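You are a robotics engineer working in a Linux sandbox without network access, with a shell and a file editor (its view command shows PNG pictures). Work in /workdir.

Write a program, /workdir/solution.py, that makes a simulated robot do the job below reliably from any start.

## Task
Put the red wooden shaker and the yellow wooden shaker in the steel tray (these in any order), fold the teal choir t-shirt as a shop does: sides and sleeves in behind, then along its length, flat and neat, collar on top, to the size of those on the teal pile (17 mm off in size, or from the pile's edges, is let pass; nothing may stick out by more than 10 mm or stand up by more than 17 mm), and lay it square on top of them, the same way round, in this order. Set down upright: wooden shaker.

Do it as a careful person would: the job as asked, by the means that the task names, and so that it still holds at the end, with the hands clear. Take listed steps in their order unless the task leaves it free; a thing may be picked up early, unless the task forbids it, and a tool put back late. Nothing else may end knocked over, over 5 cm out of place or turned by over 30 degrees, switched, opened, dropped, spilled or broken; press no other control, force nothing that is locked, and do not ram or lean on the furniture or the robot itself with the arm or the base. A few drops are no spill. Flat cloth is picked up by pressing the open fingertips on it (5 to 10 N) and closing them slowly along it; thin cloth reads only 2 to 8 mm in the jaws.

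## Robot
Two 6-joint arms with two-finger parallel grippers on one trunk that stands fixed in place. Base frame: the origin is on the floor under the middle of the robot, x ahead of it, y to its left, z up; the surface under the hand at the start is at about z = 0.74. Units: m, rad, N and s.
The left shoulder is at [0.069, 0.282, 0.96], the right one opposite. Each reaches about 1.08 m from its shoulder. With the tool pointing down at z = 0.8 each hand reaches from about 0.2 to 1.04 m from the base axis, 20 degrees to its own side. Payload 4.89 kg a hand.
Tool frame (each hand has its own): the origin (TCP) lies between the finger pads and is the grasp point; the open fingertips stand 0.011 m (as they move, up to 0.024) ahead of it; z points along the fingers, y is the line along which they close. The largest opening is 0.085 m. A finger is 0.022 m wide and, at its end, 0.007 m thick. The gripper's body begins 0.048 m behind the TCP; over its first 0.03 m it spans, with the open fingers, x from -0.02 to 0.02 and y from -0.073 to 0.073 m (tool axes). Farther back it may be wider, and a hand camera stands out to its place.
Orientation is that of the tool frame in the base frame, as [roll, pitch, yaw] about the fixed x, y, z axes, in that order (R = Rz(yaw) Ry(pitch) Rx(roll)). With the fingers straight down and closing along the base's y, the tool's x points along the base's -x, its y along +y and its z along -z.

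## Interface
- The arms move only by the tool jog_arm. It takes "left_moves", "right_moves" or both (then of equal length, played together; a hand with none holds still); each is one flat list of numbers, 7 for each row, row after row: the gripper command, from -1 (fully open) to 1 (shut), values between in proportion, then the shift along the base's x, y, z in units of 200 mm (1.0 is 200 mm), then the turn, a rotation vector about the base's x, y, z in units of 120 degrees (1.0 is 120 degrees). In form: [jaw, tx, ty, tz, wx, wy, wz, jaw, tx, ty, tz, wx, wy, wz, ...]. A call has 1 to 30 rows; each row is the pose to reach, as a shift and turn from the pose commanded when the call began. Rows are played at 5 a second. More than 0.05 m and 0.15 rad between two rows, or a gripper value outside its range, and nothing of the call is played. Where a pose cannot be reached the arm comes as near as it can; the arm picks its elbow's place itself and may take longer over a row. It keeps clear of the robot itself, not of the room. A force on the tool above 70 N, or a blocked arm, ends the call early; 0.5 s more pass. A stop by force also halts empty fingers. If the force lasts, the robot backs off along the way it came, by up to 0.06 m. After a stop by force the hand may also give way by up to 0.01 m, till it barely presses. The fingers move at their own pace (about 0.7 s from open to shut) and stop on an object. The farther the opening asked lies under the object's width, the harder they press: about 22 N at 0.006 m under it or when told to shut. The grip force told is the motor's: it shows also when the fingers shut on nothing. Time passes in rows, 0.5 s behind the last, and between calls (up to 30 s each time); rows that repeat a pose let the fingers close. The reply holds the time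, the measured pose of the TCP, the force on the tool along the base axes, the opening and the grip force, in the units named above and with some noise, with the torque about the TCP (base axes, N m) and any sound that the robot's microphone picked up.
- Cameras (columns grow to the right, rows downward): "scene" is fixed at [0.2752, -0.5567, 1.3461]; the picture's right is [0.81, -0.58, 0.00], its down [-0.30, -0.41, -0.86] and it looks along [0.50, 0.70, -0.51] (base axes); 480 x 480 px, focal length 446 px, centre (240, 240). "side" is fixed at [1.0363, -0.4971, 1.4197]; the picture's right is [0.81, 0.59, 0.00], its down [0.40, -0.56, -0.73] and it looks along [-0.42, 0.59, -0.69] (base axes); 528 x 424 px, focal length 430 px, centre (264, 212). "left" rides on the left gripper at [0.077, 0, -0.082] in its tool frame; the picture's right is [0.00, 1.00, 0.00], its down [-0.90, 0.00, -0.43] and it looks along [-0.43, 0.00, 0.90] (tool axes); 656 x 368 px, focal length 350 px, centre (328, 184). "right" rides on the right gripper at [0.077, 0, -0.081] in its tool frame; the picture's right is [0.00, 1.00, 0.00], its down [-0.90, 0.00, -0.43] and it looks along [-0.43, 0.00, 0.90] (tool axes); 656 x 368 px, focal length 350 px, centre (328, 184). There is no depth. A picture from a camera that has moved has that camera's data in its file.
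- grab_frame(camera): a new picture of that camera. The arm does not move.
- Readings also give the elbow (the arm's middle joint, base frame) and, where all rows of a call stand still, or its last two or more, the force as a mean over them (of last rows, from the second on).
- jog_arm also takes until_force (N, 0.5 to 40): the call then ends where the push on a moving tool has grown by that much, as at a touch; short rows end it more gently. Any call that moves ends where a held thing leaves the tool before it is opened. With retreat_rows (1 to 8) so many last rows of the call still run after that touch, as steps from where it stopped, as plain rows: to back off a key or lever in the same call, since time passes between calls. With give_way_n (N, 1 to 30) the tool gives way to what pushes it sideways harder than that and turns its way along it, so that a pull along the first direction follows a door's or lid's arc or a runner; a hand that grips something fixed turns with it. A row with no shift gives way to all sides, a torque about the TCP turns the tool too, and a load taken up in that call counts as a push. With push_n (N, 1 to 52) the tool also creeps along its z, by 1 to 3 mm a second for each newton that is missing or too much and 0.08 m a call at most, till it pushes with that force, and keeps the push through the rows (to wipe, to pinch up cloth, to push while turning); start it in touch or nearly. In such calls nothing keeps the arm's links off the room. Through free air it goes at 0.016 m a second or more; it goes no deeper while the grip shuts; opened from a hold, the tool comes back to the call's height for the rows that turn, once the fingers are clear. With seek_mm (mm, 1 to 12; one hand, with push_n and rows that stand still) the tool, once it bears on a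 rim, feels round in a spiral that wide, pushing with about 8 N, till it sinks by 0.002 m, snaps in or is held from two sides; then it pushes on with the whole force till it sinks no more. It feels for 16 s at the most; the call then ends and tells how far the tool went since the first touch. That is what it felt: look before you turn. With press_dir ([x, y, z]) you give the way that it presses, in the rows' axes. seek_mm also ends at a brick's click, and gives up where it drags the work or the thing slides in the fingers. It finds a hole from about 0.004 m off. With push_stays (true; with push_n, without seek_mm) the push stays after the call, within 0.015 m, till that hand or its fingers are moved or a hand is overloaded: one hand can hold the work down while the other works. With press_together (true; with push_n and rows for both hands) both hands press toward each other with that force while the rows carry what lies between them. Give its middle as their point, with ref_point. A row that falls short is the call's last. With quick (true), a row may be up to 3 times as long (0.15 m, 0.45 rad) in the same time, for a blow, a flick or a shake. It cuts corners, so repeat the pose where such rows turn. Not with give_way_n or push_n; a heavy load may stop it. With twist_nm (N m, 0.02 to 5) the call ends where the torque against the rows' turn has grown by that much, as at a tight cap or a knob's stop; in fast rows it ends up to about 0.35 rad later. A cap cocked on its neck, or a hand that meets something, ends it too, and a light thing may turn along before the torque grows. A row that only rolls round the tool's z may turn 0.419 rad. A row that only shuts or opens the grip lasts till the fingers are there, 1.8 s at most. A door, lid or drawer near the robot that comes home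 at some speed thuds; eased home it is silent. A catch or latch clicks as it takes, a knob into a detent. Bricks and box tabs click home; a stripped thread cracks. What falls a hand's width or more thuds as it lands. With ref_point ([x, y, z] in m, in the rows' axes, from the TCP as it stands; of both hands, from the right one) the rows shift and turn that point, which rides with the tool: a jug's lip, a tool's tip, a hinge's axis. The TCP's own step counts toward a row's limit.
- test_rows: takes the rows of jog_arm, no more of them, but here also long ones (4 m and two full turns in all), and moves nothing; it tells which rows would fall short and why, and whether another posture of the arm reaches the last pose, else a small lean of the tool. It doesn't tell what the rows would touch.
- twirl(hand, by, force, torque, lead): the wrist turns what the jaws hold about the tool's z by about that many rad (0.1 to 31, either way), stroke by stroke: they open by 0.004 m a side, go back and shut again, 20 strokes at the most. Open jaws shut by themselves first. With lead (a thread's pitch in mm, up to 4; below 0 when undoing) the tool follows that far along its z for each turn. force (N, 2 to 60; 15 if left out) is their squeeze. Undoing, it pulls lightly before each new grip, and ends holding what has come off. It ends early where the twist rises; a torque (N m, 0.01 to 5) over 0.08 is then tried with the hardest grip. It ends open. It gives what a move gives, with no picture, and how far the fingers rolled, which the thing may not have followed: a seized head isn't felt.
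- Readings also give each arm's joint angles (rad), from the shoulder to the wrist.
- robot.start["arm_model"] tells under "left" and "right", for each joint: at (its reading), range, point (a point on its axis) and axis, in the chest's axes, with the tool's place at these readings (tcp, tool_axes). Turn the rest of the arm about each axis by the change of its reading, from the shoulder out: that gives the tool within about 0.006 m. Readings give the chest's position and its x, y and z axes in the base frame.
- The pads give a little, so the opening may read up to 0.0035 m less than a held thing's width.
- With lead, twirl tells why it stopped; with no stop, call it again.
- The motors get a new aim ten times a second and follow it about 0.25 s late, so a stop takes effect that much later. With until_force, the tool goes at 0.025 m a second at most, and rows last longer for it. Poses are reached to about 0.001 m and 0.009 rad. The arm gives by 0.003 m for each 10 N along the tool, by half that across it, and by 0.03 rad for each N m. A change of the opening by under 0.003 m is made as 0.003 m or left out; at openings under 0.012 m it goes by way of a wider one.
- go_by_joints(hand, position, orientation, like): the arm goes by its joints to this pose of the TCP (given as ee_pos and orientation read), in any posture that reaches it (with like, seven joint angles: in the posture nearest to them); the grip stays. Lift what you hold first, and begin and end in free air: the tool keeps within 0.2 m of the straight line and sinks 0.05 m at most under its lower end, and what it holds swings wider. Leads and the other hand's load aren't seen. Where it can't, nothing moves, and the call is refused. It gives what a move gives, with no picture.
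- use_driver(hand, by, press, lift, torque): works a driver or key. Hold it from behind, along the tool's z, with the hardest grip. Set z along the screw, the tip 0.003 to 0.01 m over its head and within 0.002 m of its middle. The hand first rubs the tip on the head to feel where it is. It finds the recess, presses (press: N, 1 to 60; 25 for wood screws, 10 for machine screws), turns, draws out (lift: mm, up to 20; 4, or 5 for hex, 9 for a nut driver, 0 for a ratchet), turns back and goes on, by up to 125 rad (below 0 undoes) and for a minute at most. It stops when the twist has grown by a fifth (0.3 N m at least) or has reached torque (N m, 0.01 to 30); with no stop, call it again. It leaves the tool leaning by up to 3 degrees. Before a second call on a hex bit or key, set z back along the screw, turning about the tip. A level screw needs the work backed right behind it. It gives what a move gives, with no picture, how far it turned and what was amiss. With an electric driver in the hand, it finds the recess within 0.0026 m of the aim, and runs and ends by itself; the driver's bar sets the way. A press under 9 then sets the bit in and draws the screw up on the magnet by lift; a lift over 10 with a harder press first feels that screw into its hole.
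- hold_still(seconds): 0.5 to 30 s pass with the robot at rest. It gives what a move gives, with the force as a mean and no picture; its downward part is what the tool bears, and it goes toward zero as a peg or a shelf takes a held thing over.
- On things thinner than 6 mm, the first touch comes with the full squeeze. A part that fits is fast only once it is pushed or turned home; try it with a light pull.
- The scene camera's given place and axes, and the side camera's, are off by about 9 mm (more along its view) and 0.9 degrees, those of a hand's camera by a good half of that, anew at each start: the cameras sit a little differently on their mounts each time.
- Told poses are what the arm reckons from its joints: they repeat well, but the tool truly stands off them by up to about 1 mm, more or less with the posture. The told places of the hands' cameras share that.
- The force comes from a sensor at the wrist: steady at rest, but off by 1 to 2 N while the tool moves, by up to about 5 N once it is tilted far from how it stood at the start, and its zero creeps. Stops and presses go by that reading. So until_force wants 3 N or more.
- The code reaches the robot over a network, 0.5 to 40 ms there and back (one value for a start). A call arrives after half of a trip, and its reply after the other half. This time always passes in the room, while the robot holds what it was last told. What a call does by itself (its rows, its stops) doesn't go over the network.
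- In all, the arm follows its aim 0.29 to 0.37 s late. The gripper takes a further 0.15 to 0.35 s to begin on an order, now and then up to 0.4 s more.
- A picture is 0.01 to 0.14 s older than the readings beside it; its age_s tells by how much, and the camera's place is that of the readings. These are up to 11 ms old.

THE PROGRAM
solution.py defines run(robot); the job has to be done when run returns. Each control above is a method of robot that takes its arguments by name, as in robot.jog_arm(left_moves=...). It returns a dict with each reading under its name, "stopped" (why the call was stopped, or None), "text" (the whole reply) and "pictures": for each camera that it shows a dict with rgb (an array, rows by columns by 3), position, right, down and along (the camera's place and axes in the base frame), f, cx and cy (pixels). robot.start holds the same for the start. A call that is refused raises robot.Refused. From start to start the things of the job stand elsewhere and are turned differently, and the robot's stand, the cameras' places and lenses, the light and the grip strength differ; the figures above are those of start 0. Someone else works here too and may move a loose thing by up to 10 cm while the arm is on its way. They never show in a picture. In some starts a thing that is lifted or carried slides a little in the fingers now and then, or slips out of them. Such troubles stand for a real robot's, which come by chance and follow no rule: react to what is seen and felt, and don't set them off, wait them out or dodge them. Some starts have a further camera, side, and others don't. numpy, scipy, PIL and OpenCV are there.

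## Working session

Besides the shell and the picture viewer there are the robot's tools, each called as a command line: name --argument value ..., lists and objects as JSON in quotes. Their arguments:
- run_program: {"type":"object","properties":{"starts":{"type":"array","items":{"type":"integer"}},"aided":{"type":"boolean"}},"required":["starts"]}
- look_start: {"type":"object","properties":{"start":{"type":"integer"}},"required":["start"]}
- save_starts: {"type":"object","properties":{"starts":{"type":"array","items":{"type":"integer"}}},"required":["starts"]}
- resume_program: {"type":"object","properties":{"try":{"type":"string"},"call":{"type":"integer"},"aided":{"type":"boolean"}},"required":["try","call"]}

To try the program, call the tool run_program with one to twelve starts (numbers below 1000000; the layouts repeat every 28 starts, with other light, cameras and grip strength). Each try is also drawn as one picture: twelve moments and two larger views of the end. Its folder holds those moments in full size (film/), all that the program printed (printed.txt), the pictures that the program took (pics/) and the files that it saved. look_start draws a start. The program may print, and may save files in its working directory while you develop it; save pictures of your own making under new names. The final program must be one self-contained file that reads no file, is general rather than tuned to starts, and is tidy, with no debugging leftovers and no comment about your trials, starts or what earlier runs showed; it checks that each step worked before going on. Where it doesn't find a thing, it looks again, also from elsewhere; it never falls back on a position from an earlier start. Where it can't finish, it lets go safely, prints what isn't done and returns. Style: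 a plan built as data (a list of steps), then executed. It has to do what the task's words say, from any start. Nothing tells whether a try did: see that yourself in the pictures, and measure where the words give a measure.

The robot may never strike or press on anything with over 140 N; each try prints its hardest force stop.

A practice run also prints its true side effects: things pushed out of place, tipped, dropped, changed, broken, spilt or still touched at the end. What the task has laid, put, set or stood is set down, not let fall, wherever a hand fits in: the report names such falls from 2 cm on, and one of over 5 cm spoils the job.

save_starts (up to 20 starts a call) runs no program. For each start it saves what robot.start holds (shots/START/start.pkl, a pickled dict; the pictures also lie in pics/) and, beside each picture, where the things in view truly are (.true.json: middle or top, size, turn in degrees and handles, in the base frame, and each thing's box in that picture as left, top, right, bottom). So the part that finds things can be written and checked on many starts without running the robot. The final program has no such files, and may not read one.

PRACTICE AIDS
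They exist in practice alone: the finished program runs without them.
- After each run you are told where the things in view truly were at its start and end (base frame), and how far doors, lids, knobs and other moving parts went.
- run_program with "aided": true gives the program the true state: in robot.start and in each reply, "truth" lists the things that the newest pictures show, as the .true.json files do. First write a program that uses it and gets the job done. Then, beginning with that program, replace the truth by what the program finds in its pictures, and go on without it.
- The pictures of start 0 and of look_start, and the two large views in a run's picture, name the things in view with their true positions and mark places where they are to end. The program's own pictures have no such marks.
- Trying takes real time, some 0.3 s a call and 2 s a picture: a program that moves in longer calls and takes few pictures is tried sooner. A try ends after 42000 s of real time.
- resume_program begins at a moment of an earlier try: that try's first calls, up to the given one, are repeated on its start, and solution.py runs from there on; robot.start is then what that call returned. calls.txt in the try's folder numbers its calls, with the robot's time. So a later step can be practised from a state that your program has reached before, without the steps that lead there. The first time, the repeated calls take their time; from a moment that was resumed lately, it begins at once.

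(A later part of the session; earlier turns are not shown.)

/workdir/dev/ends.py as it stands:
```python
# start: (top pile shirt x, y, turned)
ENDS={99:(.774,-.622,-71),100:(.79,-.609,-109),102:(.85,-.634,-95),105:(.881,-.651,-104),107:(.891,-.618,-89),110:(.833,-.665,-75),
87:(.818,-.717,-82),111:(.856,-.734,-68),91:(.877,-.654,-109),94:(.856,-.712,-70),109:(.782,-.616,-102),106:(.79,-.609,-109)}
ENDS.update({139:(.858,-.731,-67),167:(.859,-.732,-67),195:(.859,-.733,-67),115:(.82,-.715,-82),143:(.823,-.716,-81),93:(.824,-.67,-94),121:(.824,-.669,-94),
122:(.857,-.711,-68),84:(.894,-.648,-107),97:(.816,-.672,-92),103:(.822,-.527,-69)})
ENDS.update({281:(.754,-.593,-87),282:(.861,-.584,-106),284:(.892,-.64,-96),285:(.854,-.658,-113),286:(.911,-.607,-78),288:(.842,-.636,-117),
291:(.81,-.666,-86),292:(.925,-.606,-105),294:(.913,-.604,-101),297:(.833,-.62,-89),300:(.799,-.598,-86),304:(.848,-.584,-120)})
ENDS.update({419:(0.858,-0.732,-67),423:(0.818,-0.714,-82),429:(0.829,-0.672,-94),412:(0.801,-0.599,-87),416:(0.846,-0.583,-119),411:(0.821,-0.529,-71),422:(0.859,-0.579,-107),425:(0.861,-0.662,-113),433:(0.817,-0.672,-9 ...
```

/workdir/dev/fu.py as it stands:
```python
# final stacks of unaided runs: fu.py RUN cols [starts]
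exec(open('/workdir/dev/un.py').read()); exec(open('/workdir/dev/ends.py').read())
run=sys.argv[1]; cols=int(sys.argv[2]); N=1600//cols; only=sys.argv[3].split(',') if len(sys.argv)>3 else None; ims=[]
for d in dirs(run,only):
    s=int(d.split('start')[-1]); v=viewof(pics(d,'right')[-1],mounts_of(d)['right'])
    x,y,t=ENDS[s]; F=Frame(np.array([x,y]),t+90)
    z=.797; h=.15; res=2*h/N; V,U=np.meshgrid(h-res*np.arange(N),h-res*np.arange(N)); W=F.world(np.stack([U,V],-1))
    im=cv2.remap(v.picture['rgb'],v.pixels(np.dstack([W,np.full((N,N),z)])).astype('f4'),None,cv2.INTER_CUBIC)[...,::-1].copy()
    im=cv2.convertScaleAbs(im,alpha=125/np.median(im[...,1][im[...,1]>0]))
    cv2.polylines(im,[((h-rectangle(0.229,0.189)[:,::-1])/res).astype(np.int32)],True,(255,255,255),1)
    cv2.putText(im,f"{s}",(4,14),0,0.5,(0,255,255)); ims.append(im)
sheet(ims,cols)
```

View /workdir/dev/m.png

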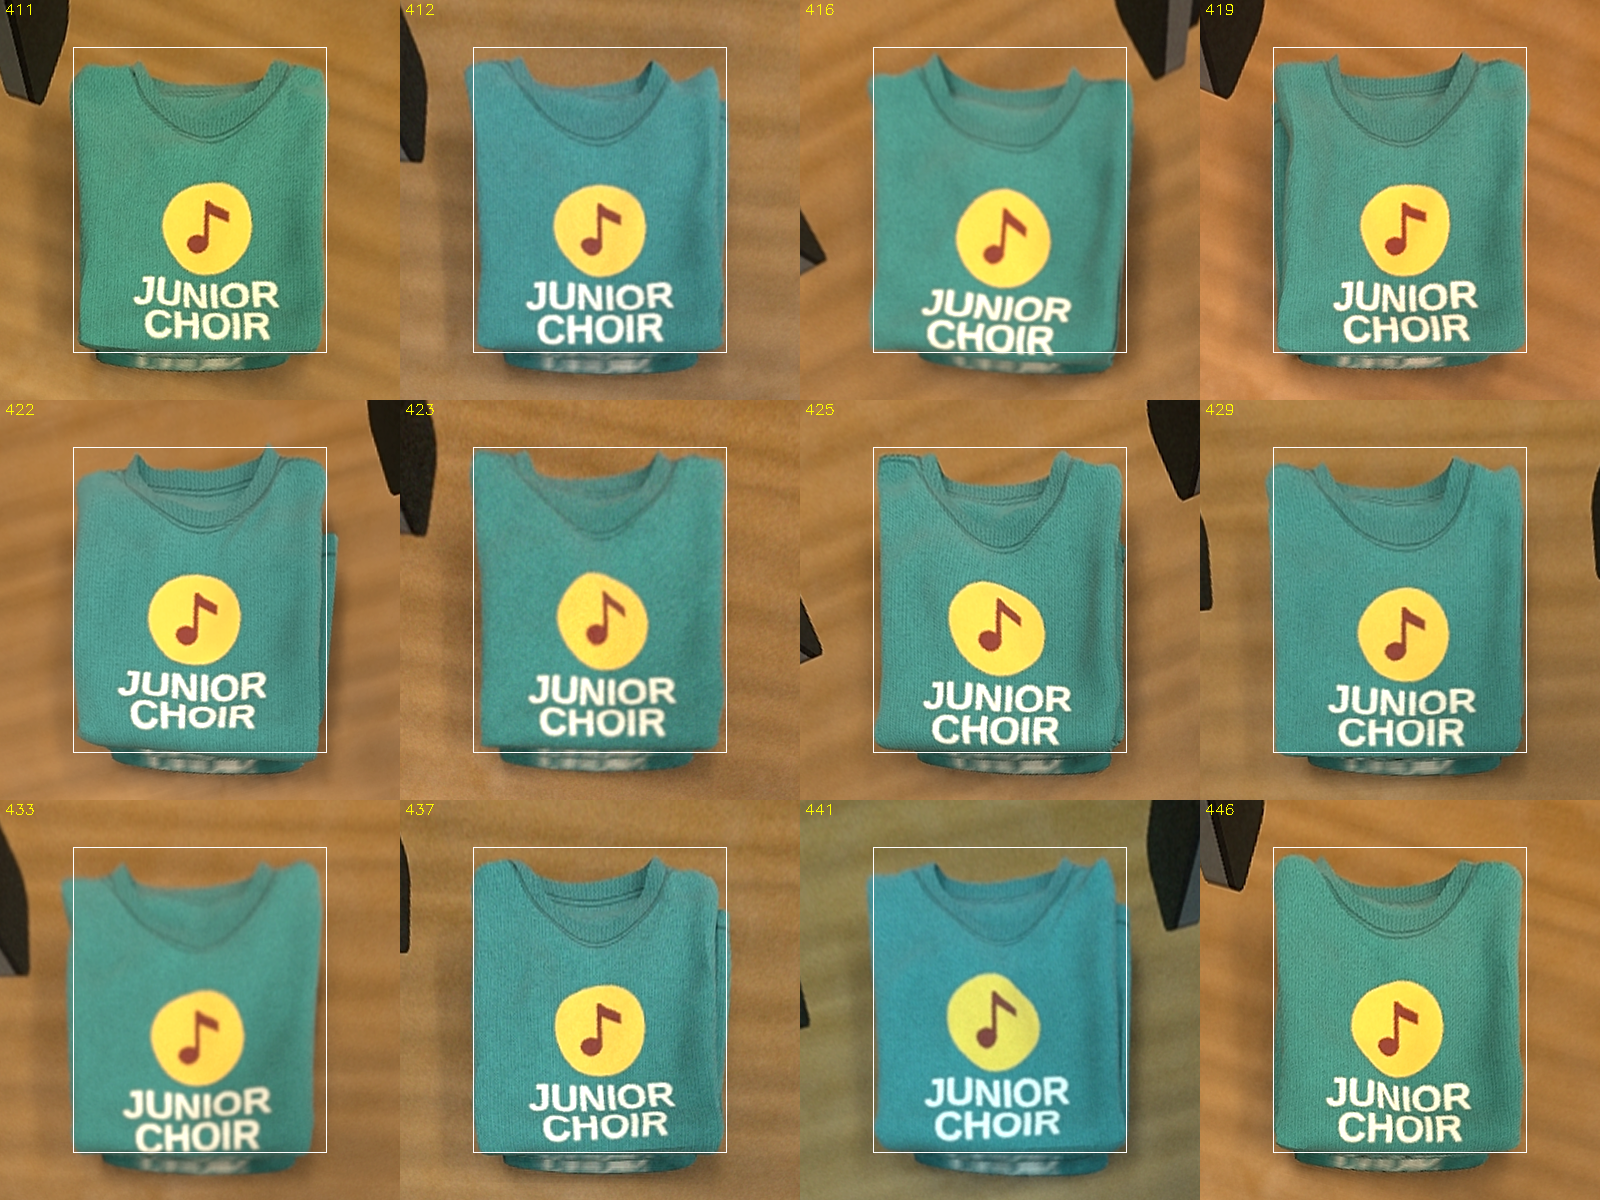

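```bash
cd /workdir && cat dev/un.py dev/t56.py; python dev/fu.py 040 2 422,416,437,441 && cp dev/m.png dev/m1.png; python dev/t56.py 040
```

```text
# helpers for unaided runs (pictures only)
exec(open('/workdir/dev/load.py').read())
def viewof(f,mount=np.zeros(6),opening=0.085):
    p=loadpic(f); A=np.array([p[k] for k in ('right','down','along')],float).T
    C=np.array([[0,1,0],[-0.9026,0,-0.4305],[-0.4305,0,0.9026]]).T
    R=A@C.T; u,_,vt=np.linalg.svd(R); R=u@vt
    pos=np.array(p['position'])-R@np.array([0.077,0,-0.082])
    v=View(p,(pos,R),opening,mount); v.file=f; return v
def pics(d,hand): return [f for f in sorted(glob.glob(d+f'/pics/*_{hand}.png')) if not os.path.basename(f).startswith('000')]
def mounts_of(d):
    c=d+'/../../dev/cache_'+os.path.basename(d)+'.pkl'
    if os.path.exists(c): return pickle.load(open(c,'rb'))
    M={}
    for hand in HANDS:
        fs=pics(d,hand)
        for i in range(len(fs)-1):
            a=viewof(fs[i]); s=find_shirt(a,[OPEN],np.array([.8,-.23]),.4)
            if s: M[hand]=calibrate([a,viewof(fs[i+1])],s.frame)[0]; break
    pickle.dump(M,open(c,'wb')); return M
def dirs(run,only=None):
    return [d for d in sorted(glob.glob(f'/workdir/runs/{run}_start*'),key=lambda d:int(d.split('start')[-1])) if not only or d.split('start')[-1] in only]
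def sheet(ims,cols,name='m'):
    ims=list(ims)
    while len(ims)%cols: ims.append(np.zeros_like(ims[0]))
    cv2.imwrite(f'/workdir/dev/{name}.png',np.vstack([np.hstack(ims[i:i+cols]) for i in range(0,len(ims),cols)]))
# packets after the length fold (row 1) and before laying (row 2): t56.py RUN [starts]
exec(open('/workdir/dev/un.py').read())
only=sys.argv[2].split(',') if len(sys.argv)>2 else None
A,B=[],[]; N=266
for d in dirs(sys.argv[1],only):
    s=d.split('start')[-1]; M=mounts_of(d); allp=sorted(pics(d,'right')+pics(d,'left')); num=lambda f:int(os.path.basename(f)[:3])
    i=[i for i in range(len(allp)-1) if 'left' in allp[i] and 'right' in allp[i+1] and num(allp[i+1])==num(allp[i])+1][-1]
    found=[]
    for f in allp[i+2:]:
        if 'right' not in f: continue
        v=viewof(f,M['right'])
        if abs(v.position[2]-TABLE-.33)>.02: continue
        try: sh=find_shirt(v,[PACKET],v.ground(np.array([328,184.]),TABLE),.15)
        except Trouble: sh=None
        if sh: found.append((f,v,sh))
    for L,(f,v,sh) in ((A,found[0]),(B,found[-1])):
        F=sh.frame.moved(.11); h=.14; res=2*h/N; V,U=np.meshgrid(h-res*np.arange(N),h-res*np.arange(N)); W=F.world(np.stack([U,V],-1))
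        im=cv2.remap(v.picture['rgb'],v.pixels(np.dstack([W,np.full((N,N),TABLE+.012)])).astype('f4'),None,cv2.INTER_CUBIC)[...,::-1].copy()
        im=cv2.convertScaleAbs(im,alpha=135/np.median(im[...,1][im[...,1]>0]))
        cv2.polylines(im,[((h-(rectangle(0.229,0.189)+(.0045,0))[:,::-1])/res).astype(np.int32)],True,(255,255,255),1)
        cv2.putText(im,f"{s} {num(f)} {sh.frame.heading:.0f}",(4,14),0,0.5,(0,255,255)); L.append(im)
out=[]
for k in range(0,len(A),6):
    for L in (A,B): r=L[k:k+6]; out+=r+[np.zeros_like(r[0])]*(6-len(r))
sheet(out,6)
```

View /workdir/dev/m1.png

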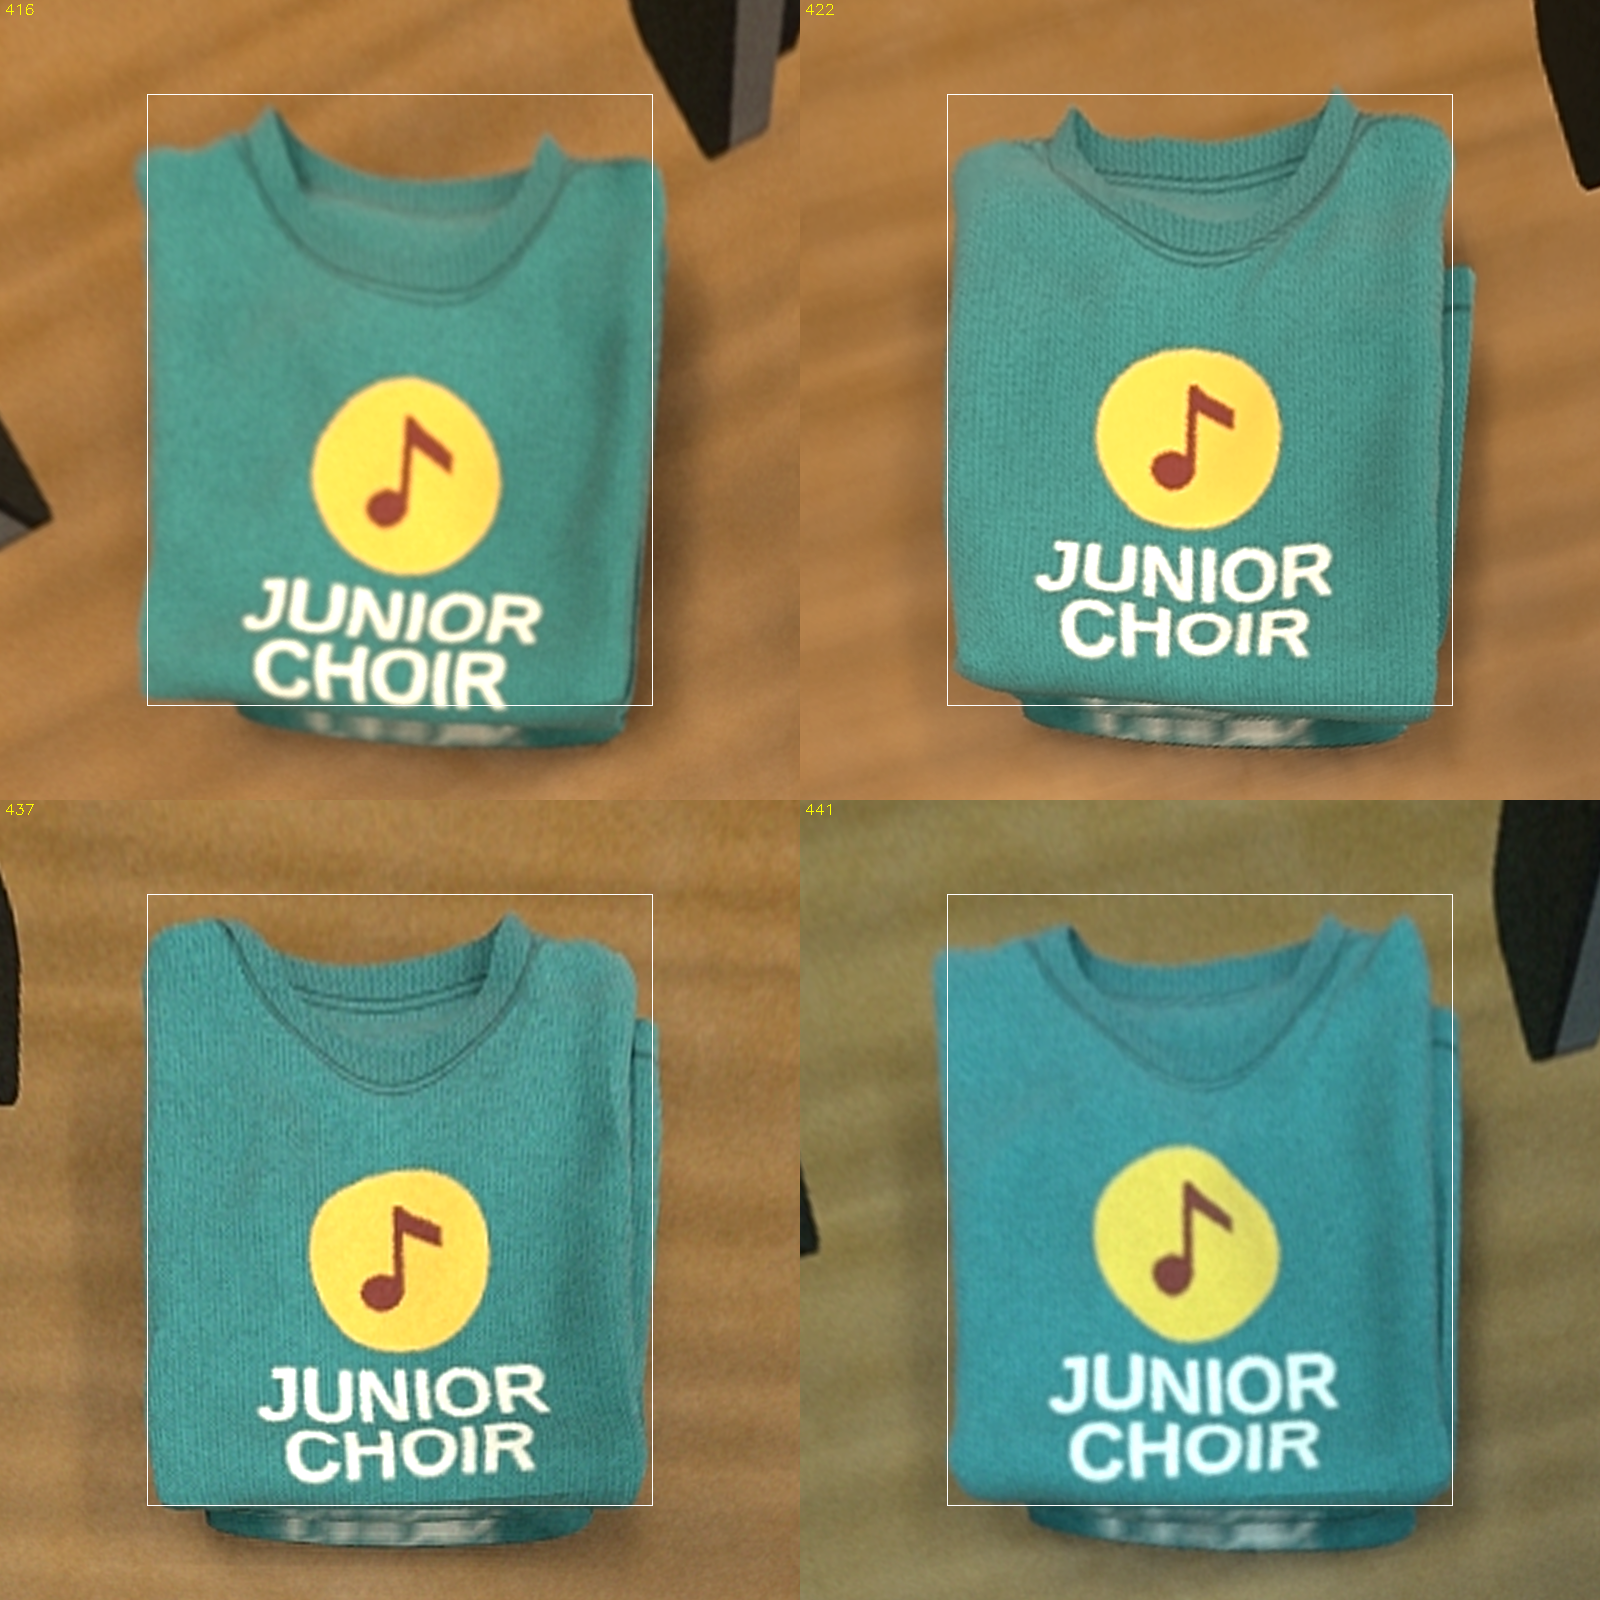

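View /workdir/dev/m.png

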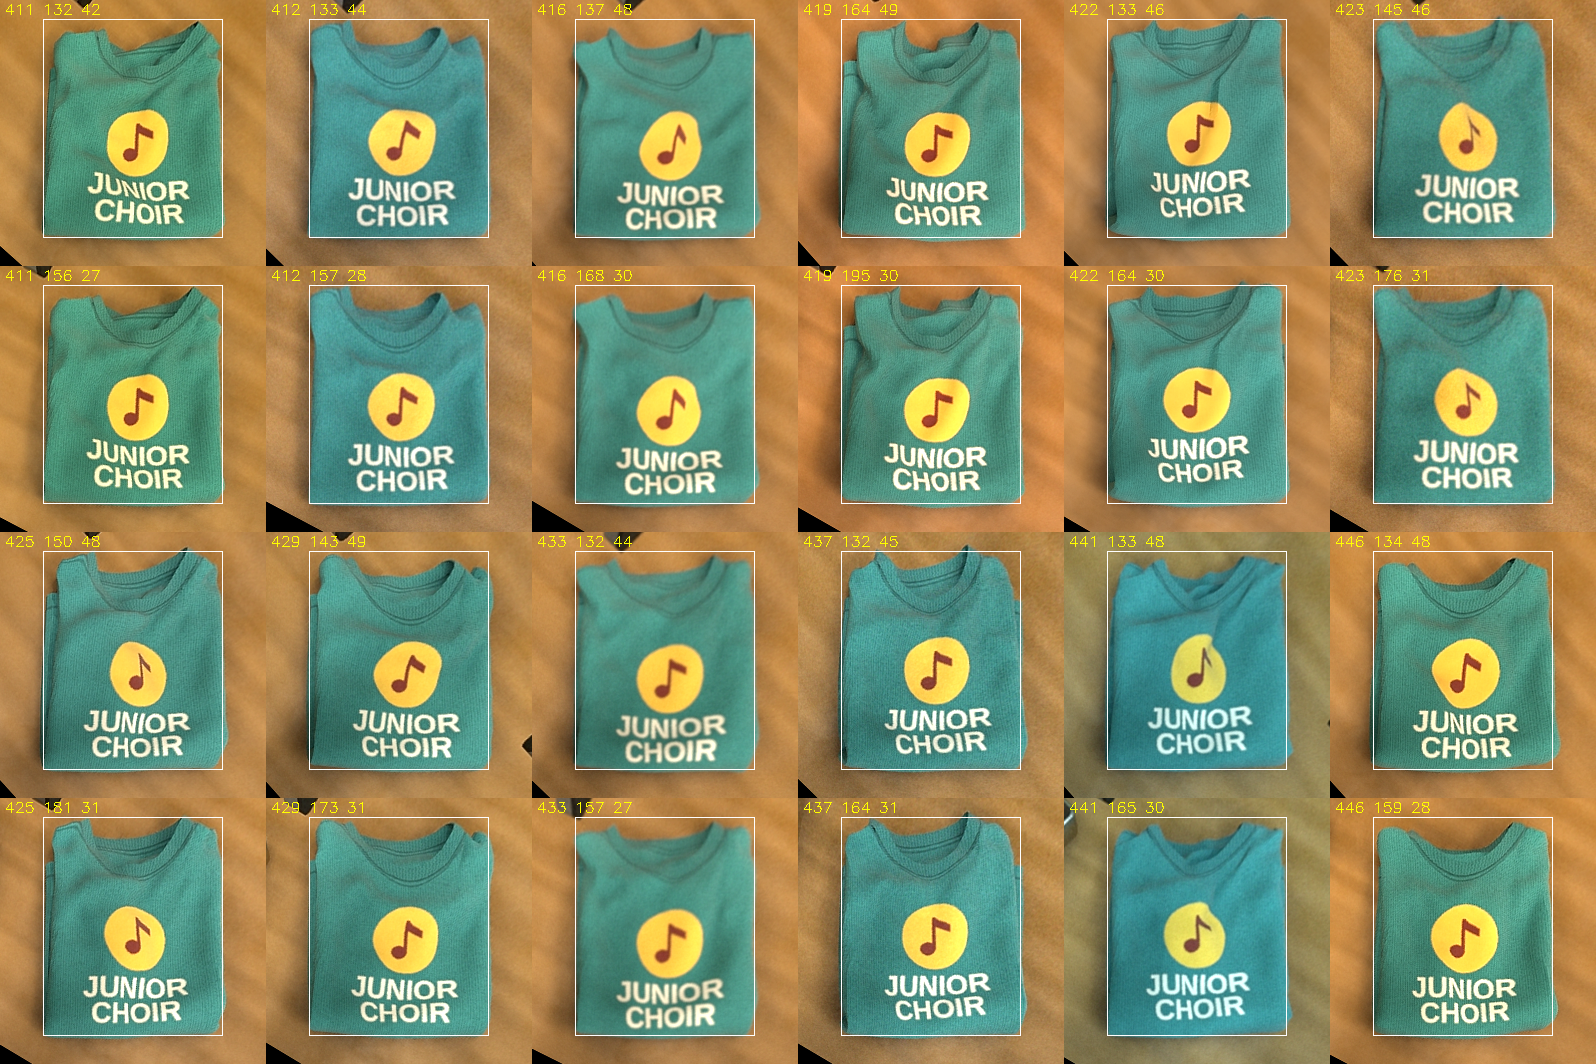

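```bash
cd /workdir && ls runs/040_start422 runs/038_start281; diff dev/solution_038.py dev/solution_040.py; diff dev/solution_031.py dev/solution_038.py | grep -n -i "landing\|OVER_THE\|hem" ; python dev/fu.py 038 4 && cp dev/m.png dev/m1.png; python dev/fu.py 030 4 && cp dev/m.png dev/m2.png; python dev/fu.py 031 4 139,167,195,115,143,93,121,122,84,97,103
```

```text
runs/038_start281:
calls.txt
film
film.png
pics
printed.txt
solution.py

runs/040_start422:
calls.txt
film
film.png
pics
printed.txt
solution.py
895c895,896
<     It travels just clear of what is in its way. If it slides in the fingers, or finds no footing, it goes back.
---
>     It travels just clear of what is in its way. If it slides in the fingers before the tray's rim, or comes down
>     on something other than the floor, it goes back.
913c914
<         if set_down(arms, end):
---
>         if set_down(arms, end) or has_slid(held, arms.look('left'), colour):
914a916
>         z += max(arms.tip('left')[2] - end[2], 0)
1143c1145
<     landing = [(hem.moved(0.03, 0.002), TABLE + 0.056), (hem.moved(-0.004), TABLE + 0.02)]
---
>     landing = [(hem.moved(0.03, -0.001), TABLE + 0.056), (hem.moved(-0.004, -0.003), TABLE + 0.02)]
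```

View /workdir/dev/m1.png

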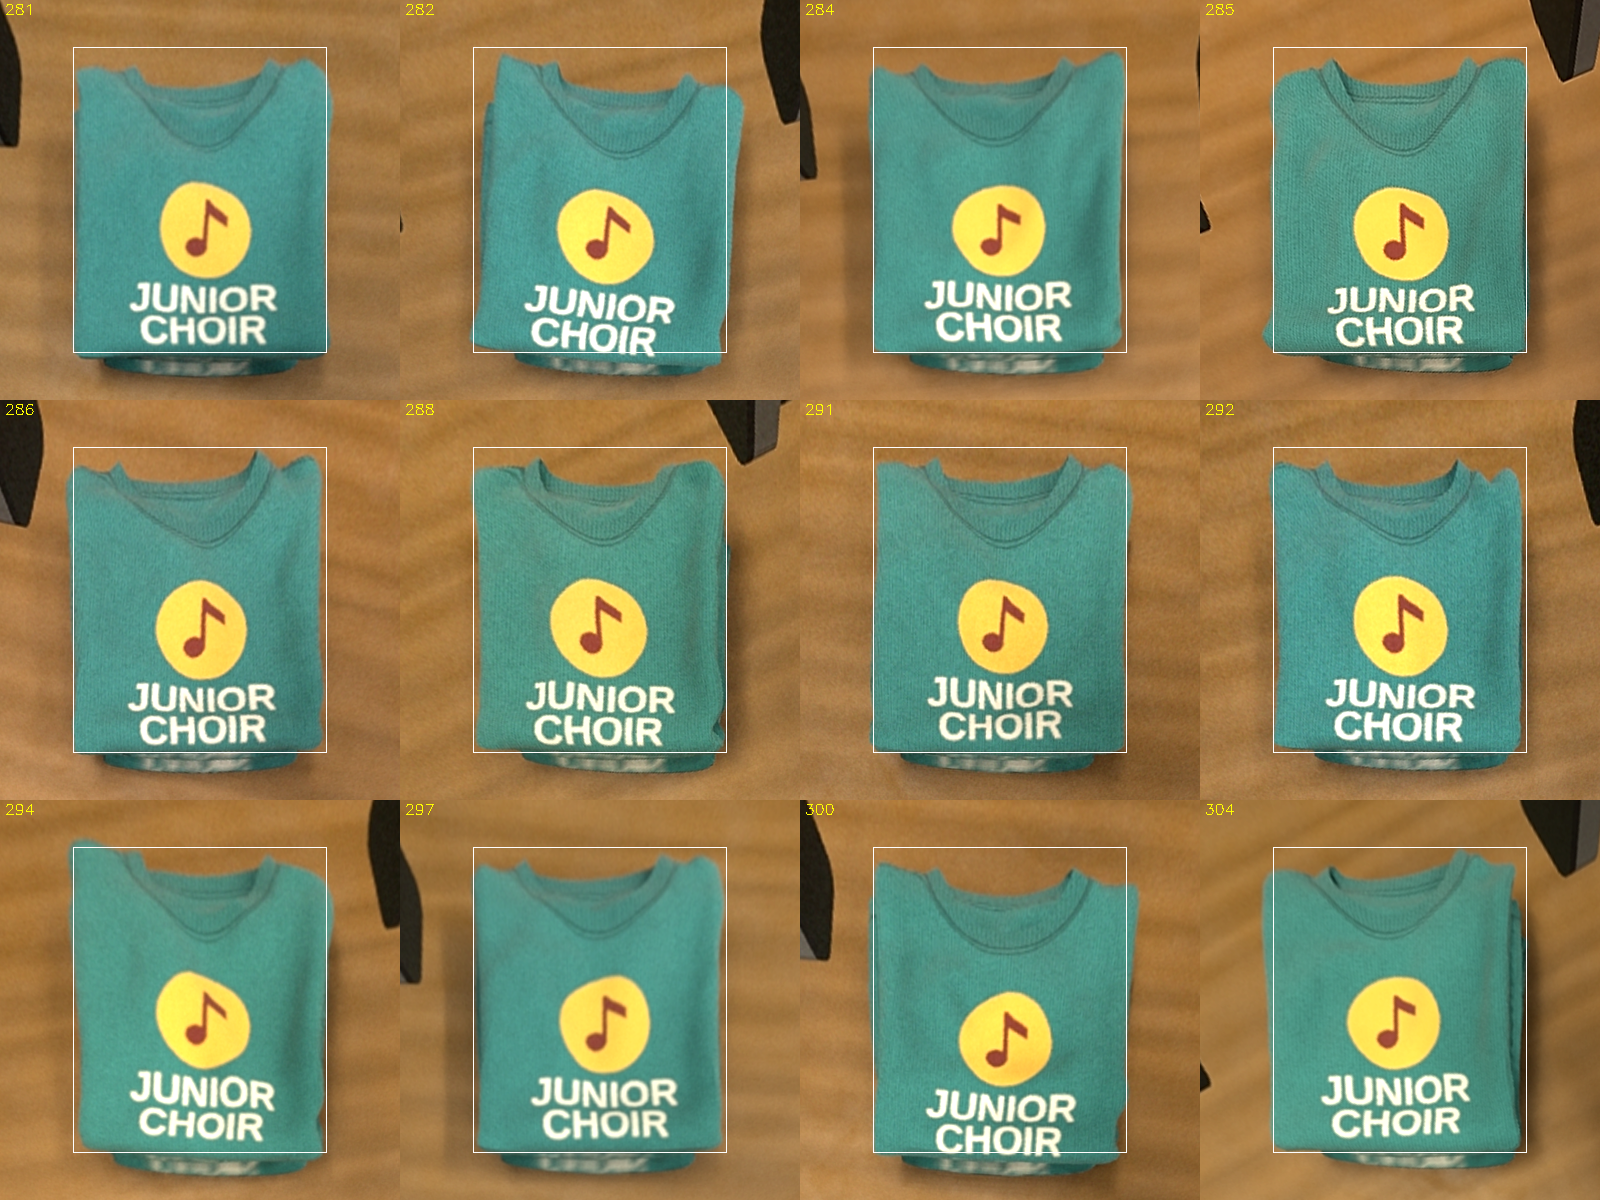

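View /workdir/dev/m.png

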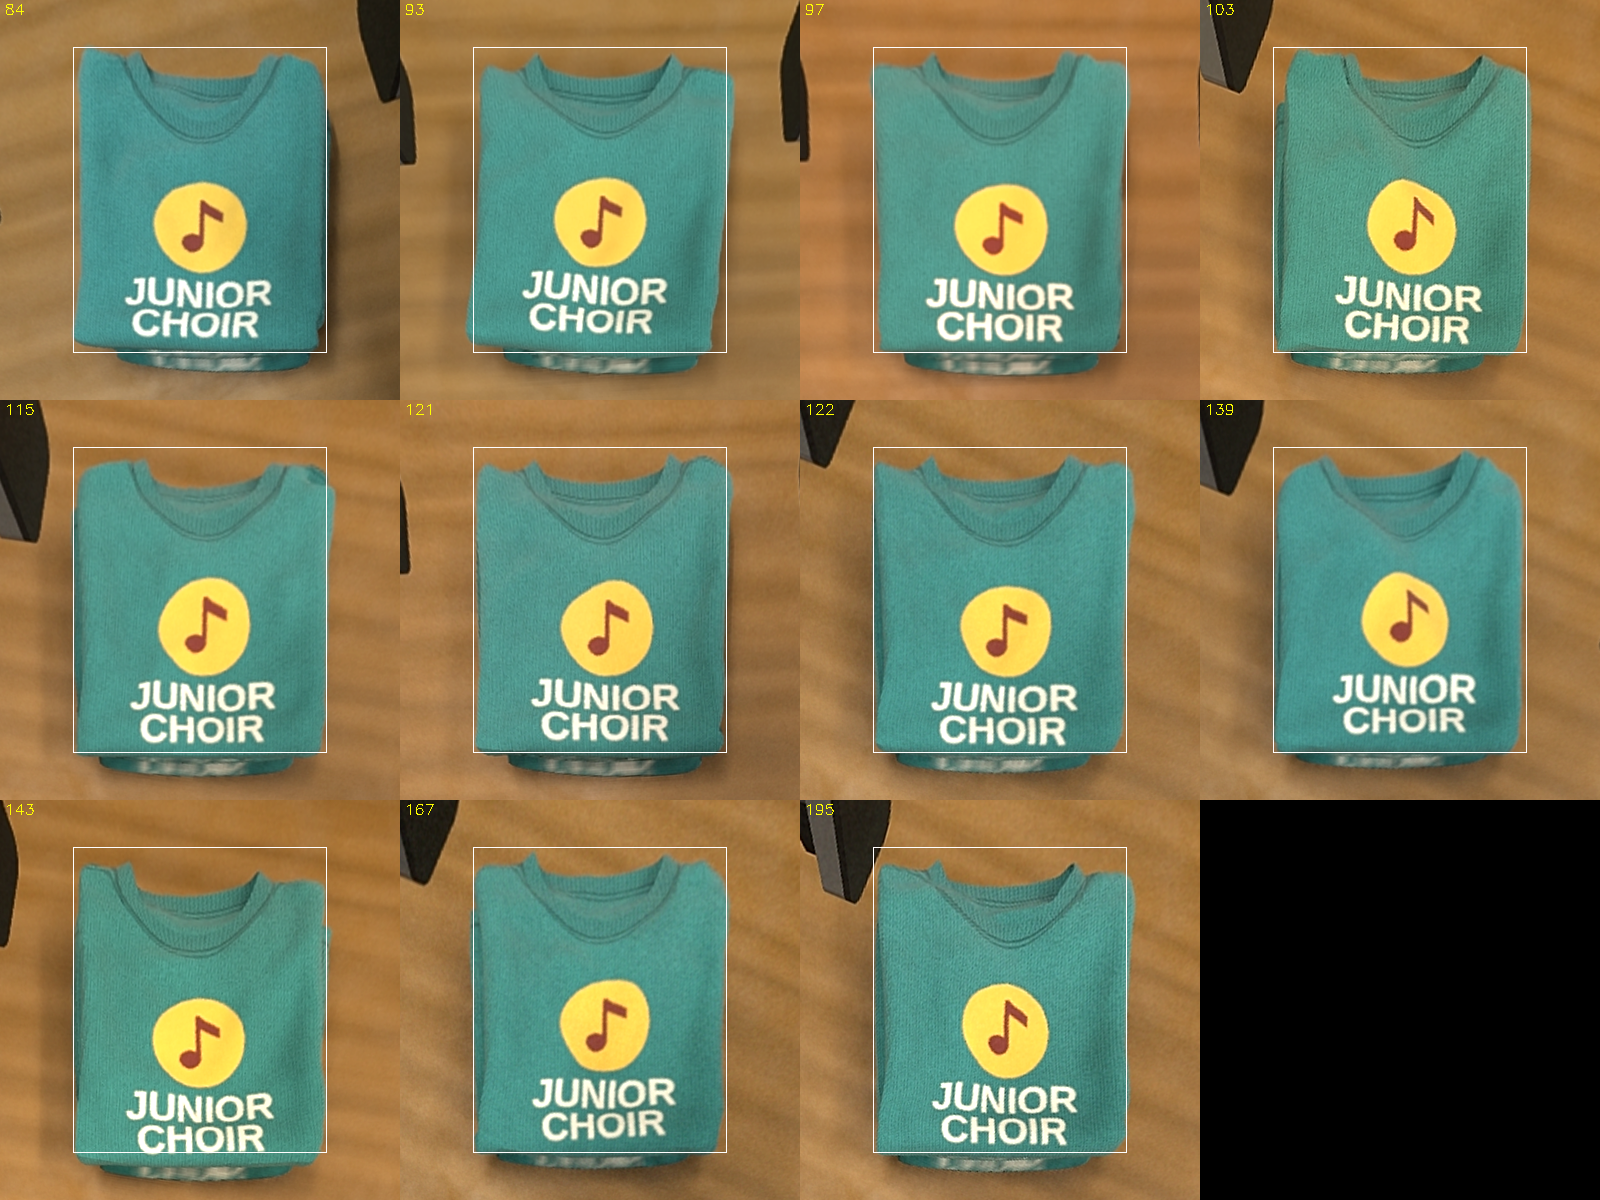

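```bash
cd /workdir; cat src/c_wear.py; cat dev/t37.py; cat runs/040_start422/calls.txt | sed -n 60,125p | cut -c1-110
```

```text
# ---------------------------------------------------------------- the shirt and its pile

OPEN, HALF_FOLDED, STRIP, PACKET = range(4)
HALF_WIDTH = FOLDED_WIDTH / 2
FOLDED_HALF = [(0.0, HALF_WIDTH), (0.425, HALF_WIDTH)] + COLLAR
PACKET_HALF = [(0.0, HALF_WIDTH), (0.205, HALF_WIDTH), (0.217, 0.06)]
SHAPES = [np.array([(u, -v) for u, v in right] + left[::-1]) for right, left in
          ((OPEN_HALF, OPEN_HALF), (OPEN_HALF, FOLDED_HALF), (FOLDED_HALF, FOLDED_HALF), (PACKET_HALF, PACKET_HALF))]
EDGE_HEIGHTS = [(0.003, 0.003), (0.003, 0.004), (0.004, 0.006), (0.005, 0.012)]
PACKET_LOGO_U = 0.081


@dataclass
class Shirt:
    """A shirt at a stage of its folding. Its frame heads for the collar from the middle of the opposite edge."""
    stage: int
    frame: Frame
    outline: Outline = None

    @property
    def middle(self):
        return self.frame.world(SHAPES[self.stage].min(axis=0) / 2 + SHAPES[self.stage].max(axis=0) / 2)

    @property
    def cover(self):
        return self.outline.cover(SHAPES[self.stage], self.frame, 0.012 if self.stage == PACKET else 0.008)

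    def spot(self, u, v):
        """Where a point of the shirt lies, going by the edges next to it."""
        nearby = self.outline.around(self.frame.world([u, v]), 0.07)
        return nearby.fit(SHAPES[self.stage], self.frame, gates=(0.02, 0.012, 0.008)).world([u, v])

    def sides(self):
        """The v of its right and its left fold, each at both ends."""
        end = SHAPES[self.stage][1, 0] - 0.03
        right = self.outline.side(self.frame, (0.02, -HALF_WIDTH), (end, -HALF_WIDTH))
        left = self.outline.side(self.frame, (end, HALF_WIDTH), (0.02, HALF_WIDTH))
        return right, left[::-1]

    def size(self):
        right, left = self.sides()
        usual = SHAPES[self.stage][:, 0].max()
        length = self.outline.farthest(self.frame, 0, HALF_WIDTH, (usual - 0.05, usual + 0.04))
        return length, float(np.mean(left[:, 1] - right[:, 1]))

    def squared(self):
        """The same shirt, with its frame set midway between its sides and on its back edge."""
        start, end = sum(self.sides()) / 2
        frame = self.frame.moved(*start, azimuth(end - start))
        back = self.outline.side(frame, (-0.02, 0.08), (-0.02, -0.08), gate=0.04)
        return Shirt(self.stage, frame.moved(back[:, 0].mean()), self.outline)


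def printed_frames(view, z):
    """For each logo with lettering next to it, a frame on the logo that heads for the collar."""
    letters = view.ground(np.argwhere(view.lettering)[:, ::-1], z)
    for logo in view.logo_places(z):
        near = letters[abs(norm(letters - logo) - 0.066) < 0.024]
        if len(near) > 30:
            yield Frame(logo, azimuth(logo - near.mean(axis=0)))


def find_shirt(view, stages, near, within=0.2):
    """The shirt that lies about there on the table, at the stage that fits best, or None."""
    fits = []
    for stage in stages:
        outline, shape = view.outline(*(TABLE + np.array(EDGE_HEIGHTS[stage]))), SHAPES[stage]
        if stage in (OPEN, PACKET):
            guesses = [frame.moved(-PACKET_LOGO_U if stage == PACKET else -LOGO_U)
                       for frame in printed_frames(view, TABLE + (0.024 if stage == PACKET else 0.004))]
        else:
            to_hem = -Shirt(stage, Frame(np.zeros(2), 0)).middle
            guesses = [Frame(near, heading).moved(*to_hem) for heading in range(-180, 0, 30)]
        fits += [Shirt(stage, outline.fit(shape, guess), outline) for guess in guesses]
    best = max((fit for fit in fits if norm(fit.middle - near) < within), key=lambda fit: fit.cover, default=None)
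    if best is None or best.cover < 0.45:
        return None
    return best.squared() if best.stage >= STRIP else best


def find_pile(view, near):
    """The top shirt of the pile that stands about there, or None."""
    outline = view.outline(TABLE + 0.011, TABLE + 0.026)
    for logo in printed_frames(view, PILE_TOP):
        pile = Shirt(PACKET, outline.fit(SHAPES[PACKET], logo.moved(-PACKET_LOGO_U)), outline)
        if norm(logo.origin - near) < 0.2 and pile.cover > 0.7:
            frame = Frame(logo.origin, pile.squared().frame.heading)
            return Shirt(PACKET, frame.moved(-PACKET_LOGO_U, -0.003), outline)
    return None


def find_stack(view, near):
    """The pile that stands about there with the shirt on top, or None."""
    outline = view.outline(TABLE + 0.011, PILE_TOP + 0.003)
    for logo in printed_frames(view, PILE_TOP + FOLDED_THICKNESS):
        stack = Shirt(PACKET, outline.fit(SHAPES[PACKET], logo.moved(-PACKET_LOGO_U)), outline)
        if norm(logo.origin - near) < 0.2 and stack.cover > 0.55:
            return stack.squared()
    return None


def calibrate(views, shirt):
    """The camera's mount error and the shirt's frame that make all views of the open shirt agree."""
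    edges = [view.cloth_edge()[0] for view in views]
    normals = np.vstack([view.outline(TABLE + 0.003).normals for view in views]) @ shirt.axes.T
    spread = np.array([0.005] * 3 + [0.01] * 3 + [0.05, 0.05, 10])

    def seen(guess):
        for view in views:
            view.remount(guess[:6])
        points = np.vstack([view.ground(edge, TABLE + 0.003) for view, edge in zip(views, edges)])
        return shirt.moved(*guess[6:]).local(points)

    guess = np.zeros(9)
    for gate in (0.03, 0.03, 0.02, 0.012, 0.008, 0.006, 0.006):
        points = seen(guess)
        gap, distance, outward = edge_gaps(SHAPES[OPEN], points, normals)
        weight = np.clip(1 - (distance / gate) ** 2, 0, 1) / 0.004
        slopes = np.column_stack([np.sum((seen(guess + 0.01 * step) - points) * outward, axis=1) / 0.01
                                  for step in np.diag(spread)]) * weight[:, None]
        guess -= spread * np.linalg.solve(slopes.T @ slopes + np.eye(9), slopes.T @ (gap * weight) + guess / spread)
    seen(guess)
    return guess[:6], shirt.moved(*guess[6:])
# last N right pictures of a start, cropped round the teal: t37.py RUN start N cols
exec(open('/workdir/dev/un.py').read())
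d=dirs(sys.argv[1],[sys.argv[2]])[0]; n=int(sys.argv[3]); cols=int(sys.argv[4]); N=1600//cols; ims=[]
for f in sorted(pics(d,'right')+pics(d,'left'))[-n:]:
    v=viewof(f); cs=v.cloth()
    if not cs: continue
    c=min(cs,key=lambda c:norm(c.mean(0)-(328,184))); x,y,w,h=cv2.boundingRect(c); k=N/(1.15*max(w,h))
    o=cv2.warpAffine(v.picture['rgb'][...,::-1],np.array([[k,0,N/2-k*(x+w/2)],[0,k,N/2-k*(y+h/2)]]),(N,N),flags=cv2.INTER_CUBIC)
    o=cv2.convertScaleAbs(o,alpha=125/np.median(o[...,1][o[...,1]>0]))
    cv2.putText(o,os.path.basename(f),(2,14),0,.5,(0,255,255)); ims.append(o)
sheet(ims,cols)
60 87.0 s jog_arm
61 91.1 s jog_arm
62 94.2 s jog_arm
63 96.0 s jog_arm
64 99.9 s jog_arm
65 103.4 s jog_arm
66 104.4 s jog_arm
67 109.3 s jog_arm
68 114.9 s jog_arm
69 116.4 s jog_arm
70 117.5 s jog_arm
71 121.2 s jog_arm
72 124.4 s jog_arm
73 124.4 s grab_frame
74 125.5 s jog_arm
75 125.5 s grab_frame
76 129.3 s jog_arm
77 137.4 s jog_arm
78 140.6 s jog_arm
79 142.2 s jog_arm
80 143.9 s jog_arm
81 147.4 s jog_arm
82 150.6 s jog_arm
83 150.6 s grab_frame
84 151.7 s jog_arm
85 151.7 s grab_frame
86 155.4 s jog_arm
87 157.3 s jog_arm
88 159.6 s jog_arm
89 162.7 s jog_arm
90 163.8 s jog_arm
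91 167.3 s jog_arm
92 170.4 s jog_arm
93 170.5 s grab_frame
94 171.5 s jog_arm
95 171.6 s grab_frame
96 175.6 s jog_arm
97 179.5 s jog_arm
98 180.5 s jog_arm
99 185.1 s jog_arm
100 185.1 s grab_frame
101 185.2 s grab_frame
102 187.3 s jog_arm
103 188.9 s jog_arm
104 190.7 s jog_arm
105 193.8 s jog_arm
106 195.7 s jog_arm
107 195.7 s grab_frame
108 196.7 s jog_arm
109 196.8 s grab_frame
110 199.2 s jog_arm
111 201.6 s jog_arm
112 203.5 s jog_arm
113 204.7 s jog_arm
114 206.2 s jog_arm
115 206.2 s grab_frame
116 210.3 s jog_arm
117 210.4 s grab_frame
118 214.5 s jog_arm
119 219.2 s jog_arm
120 223.5 s jog_arm
121 225.0 s jog_arm
122 228.9 s jog_arm
123 229.0 s grab_frame
124 231.2 s jog_arm
125 231.3 s grab_frame
```

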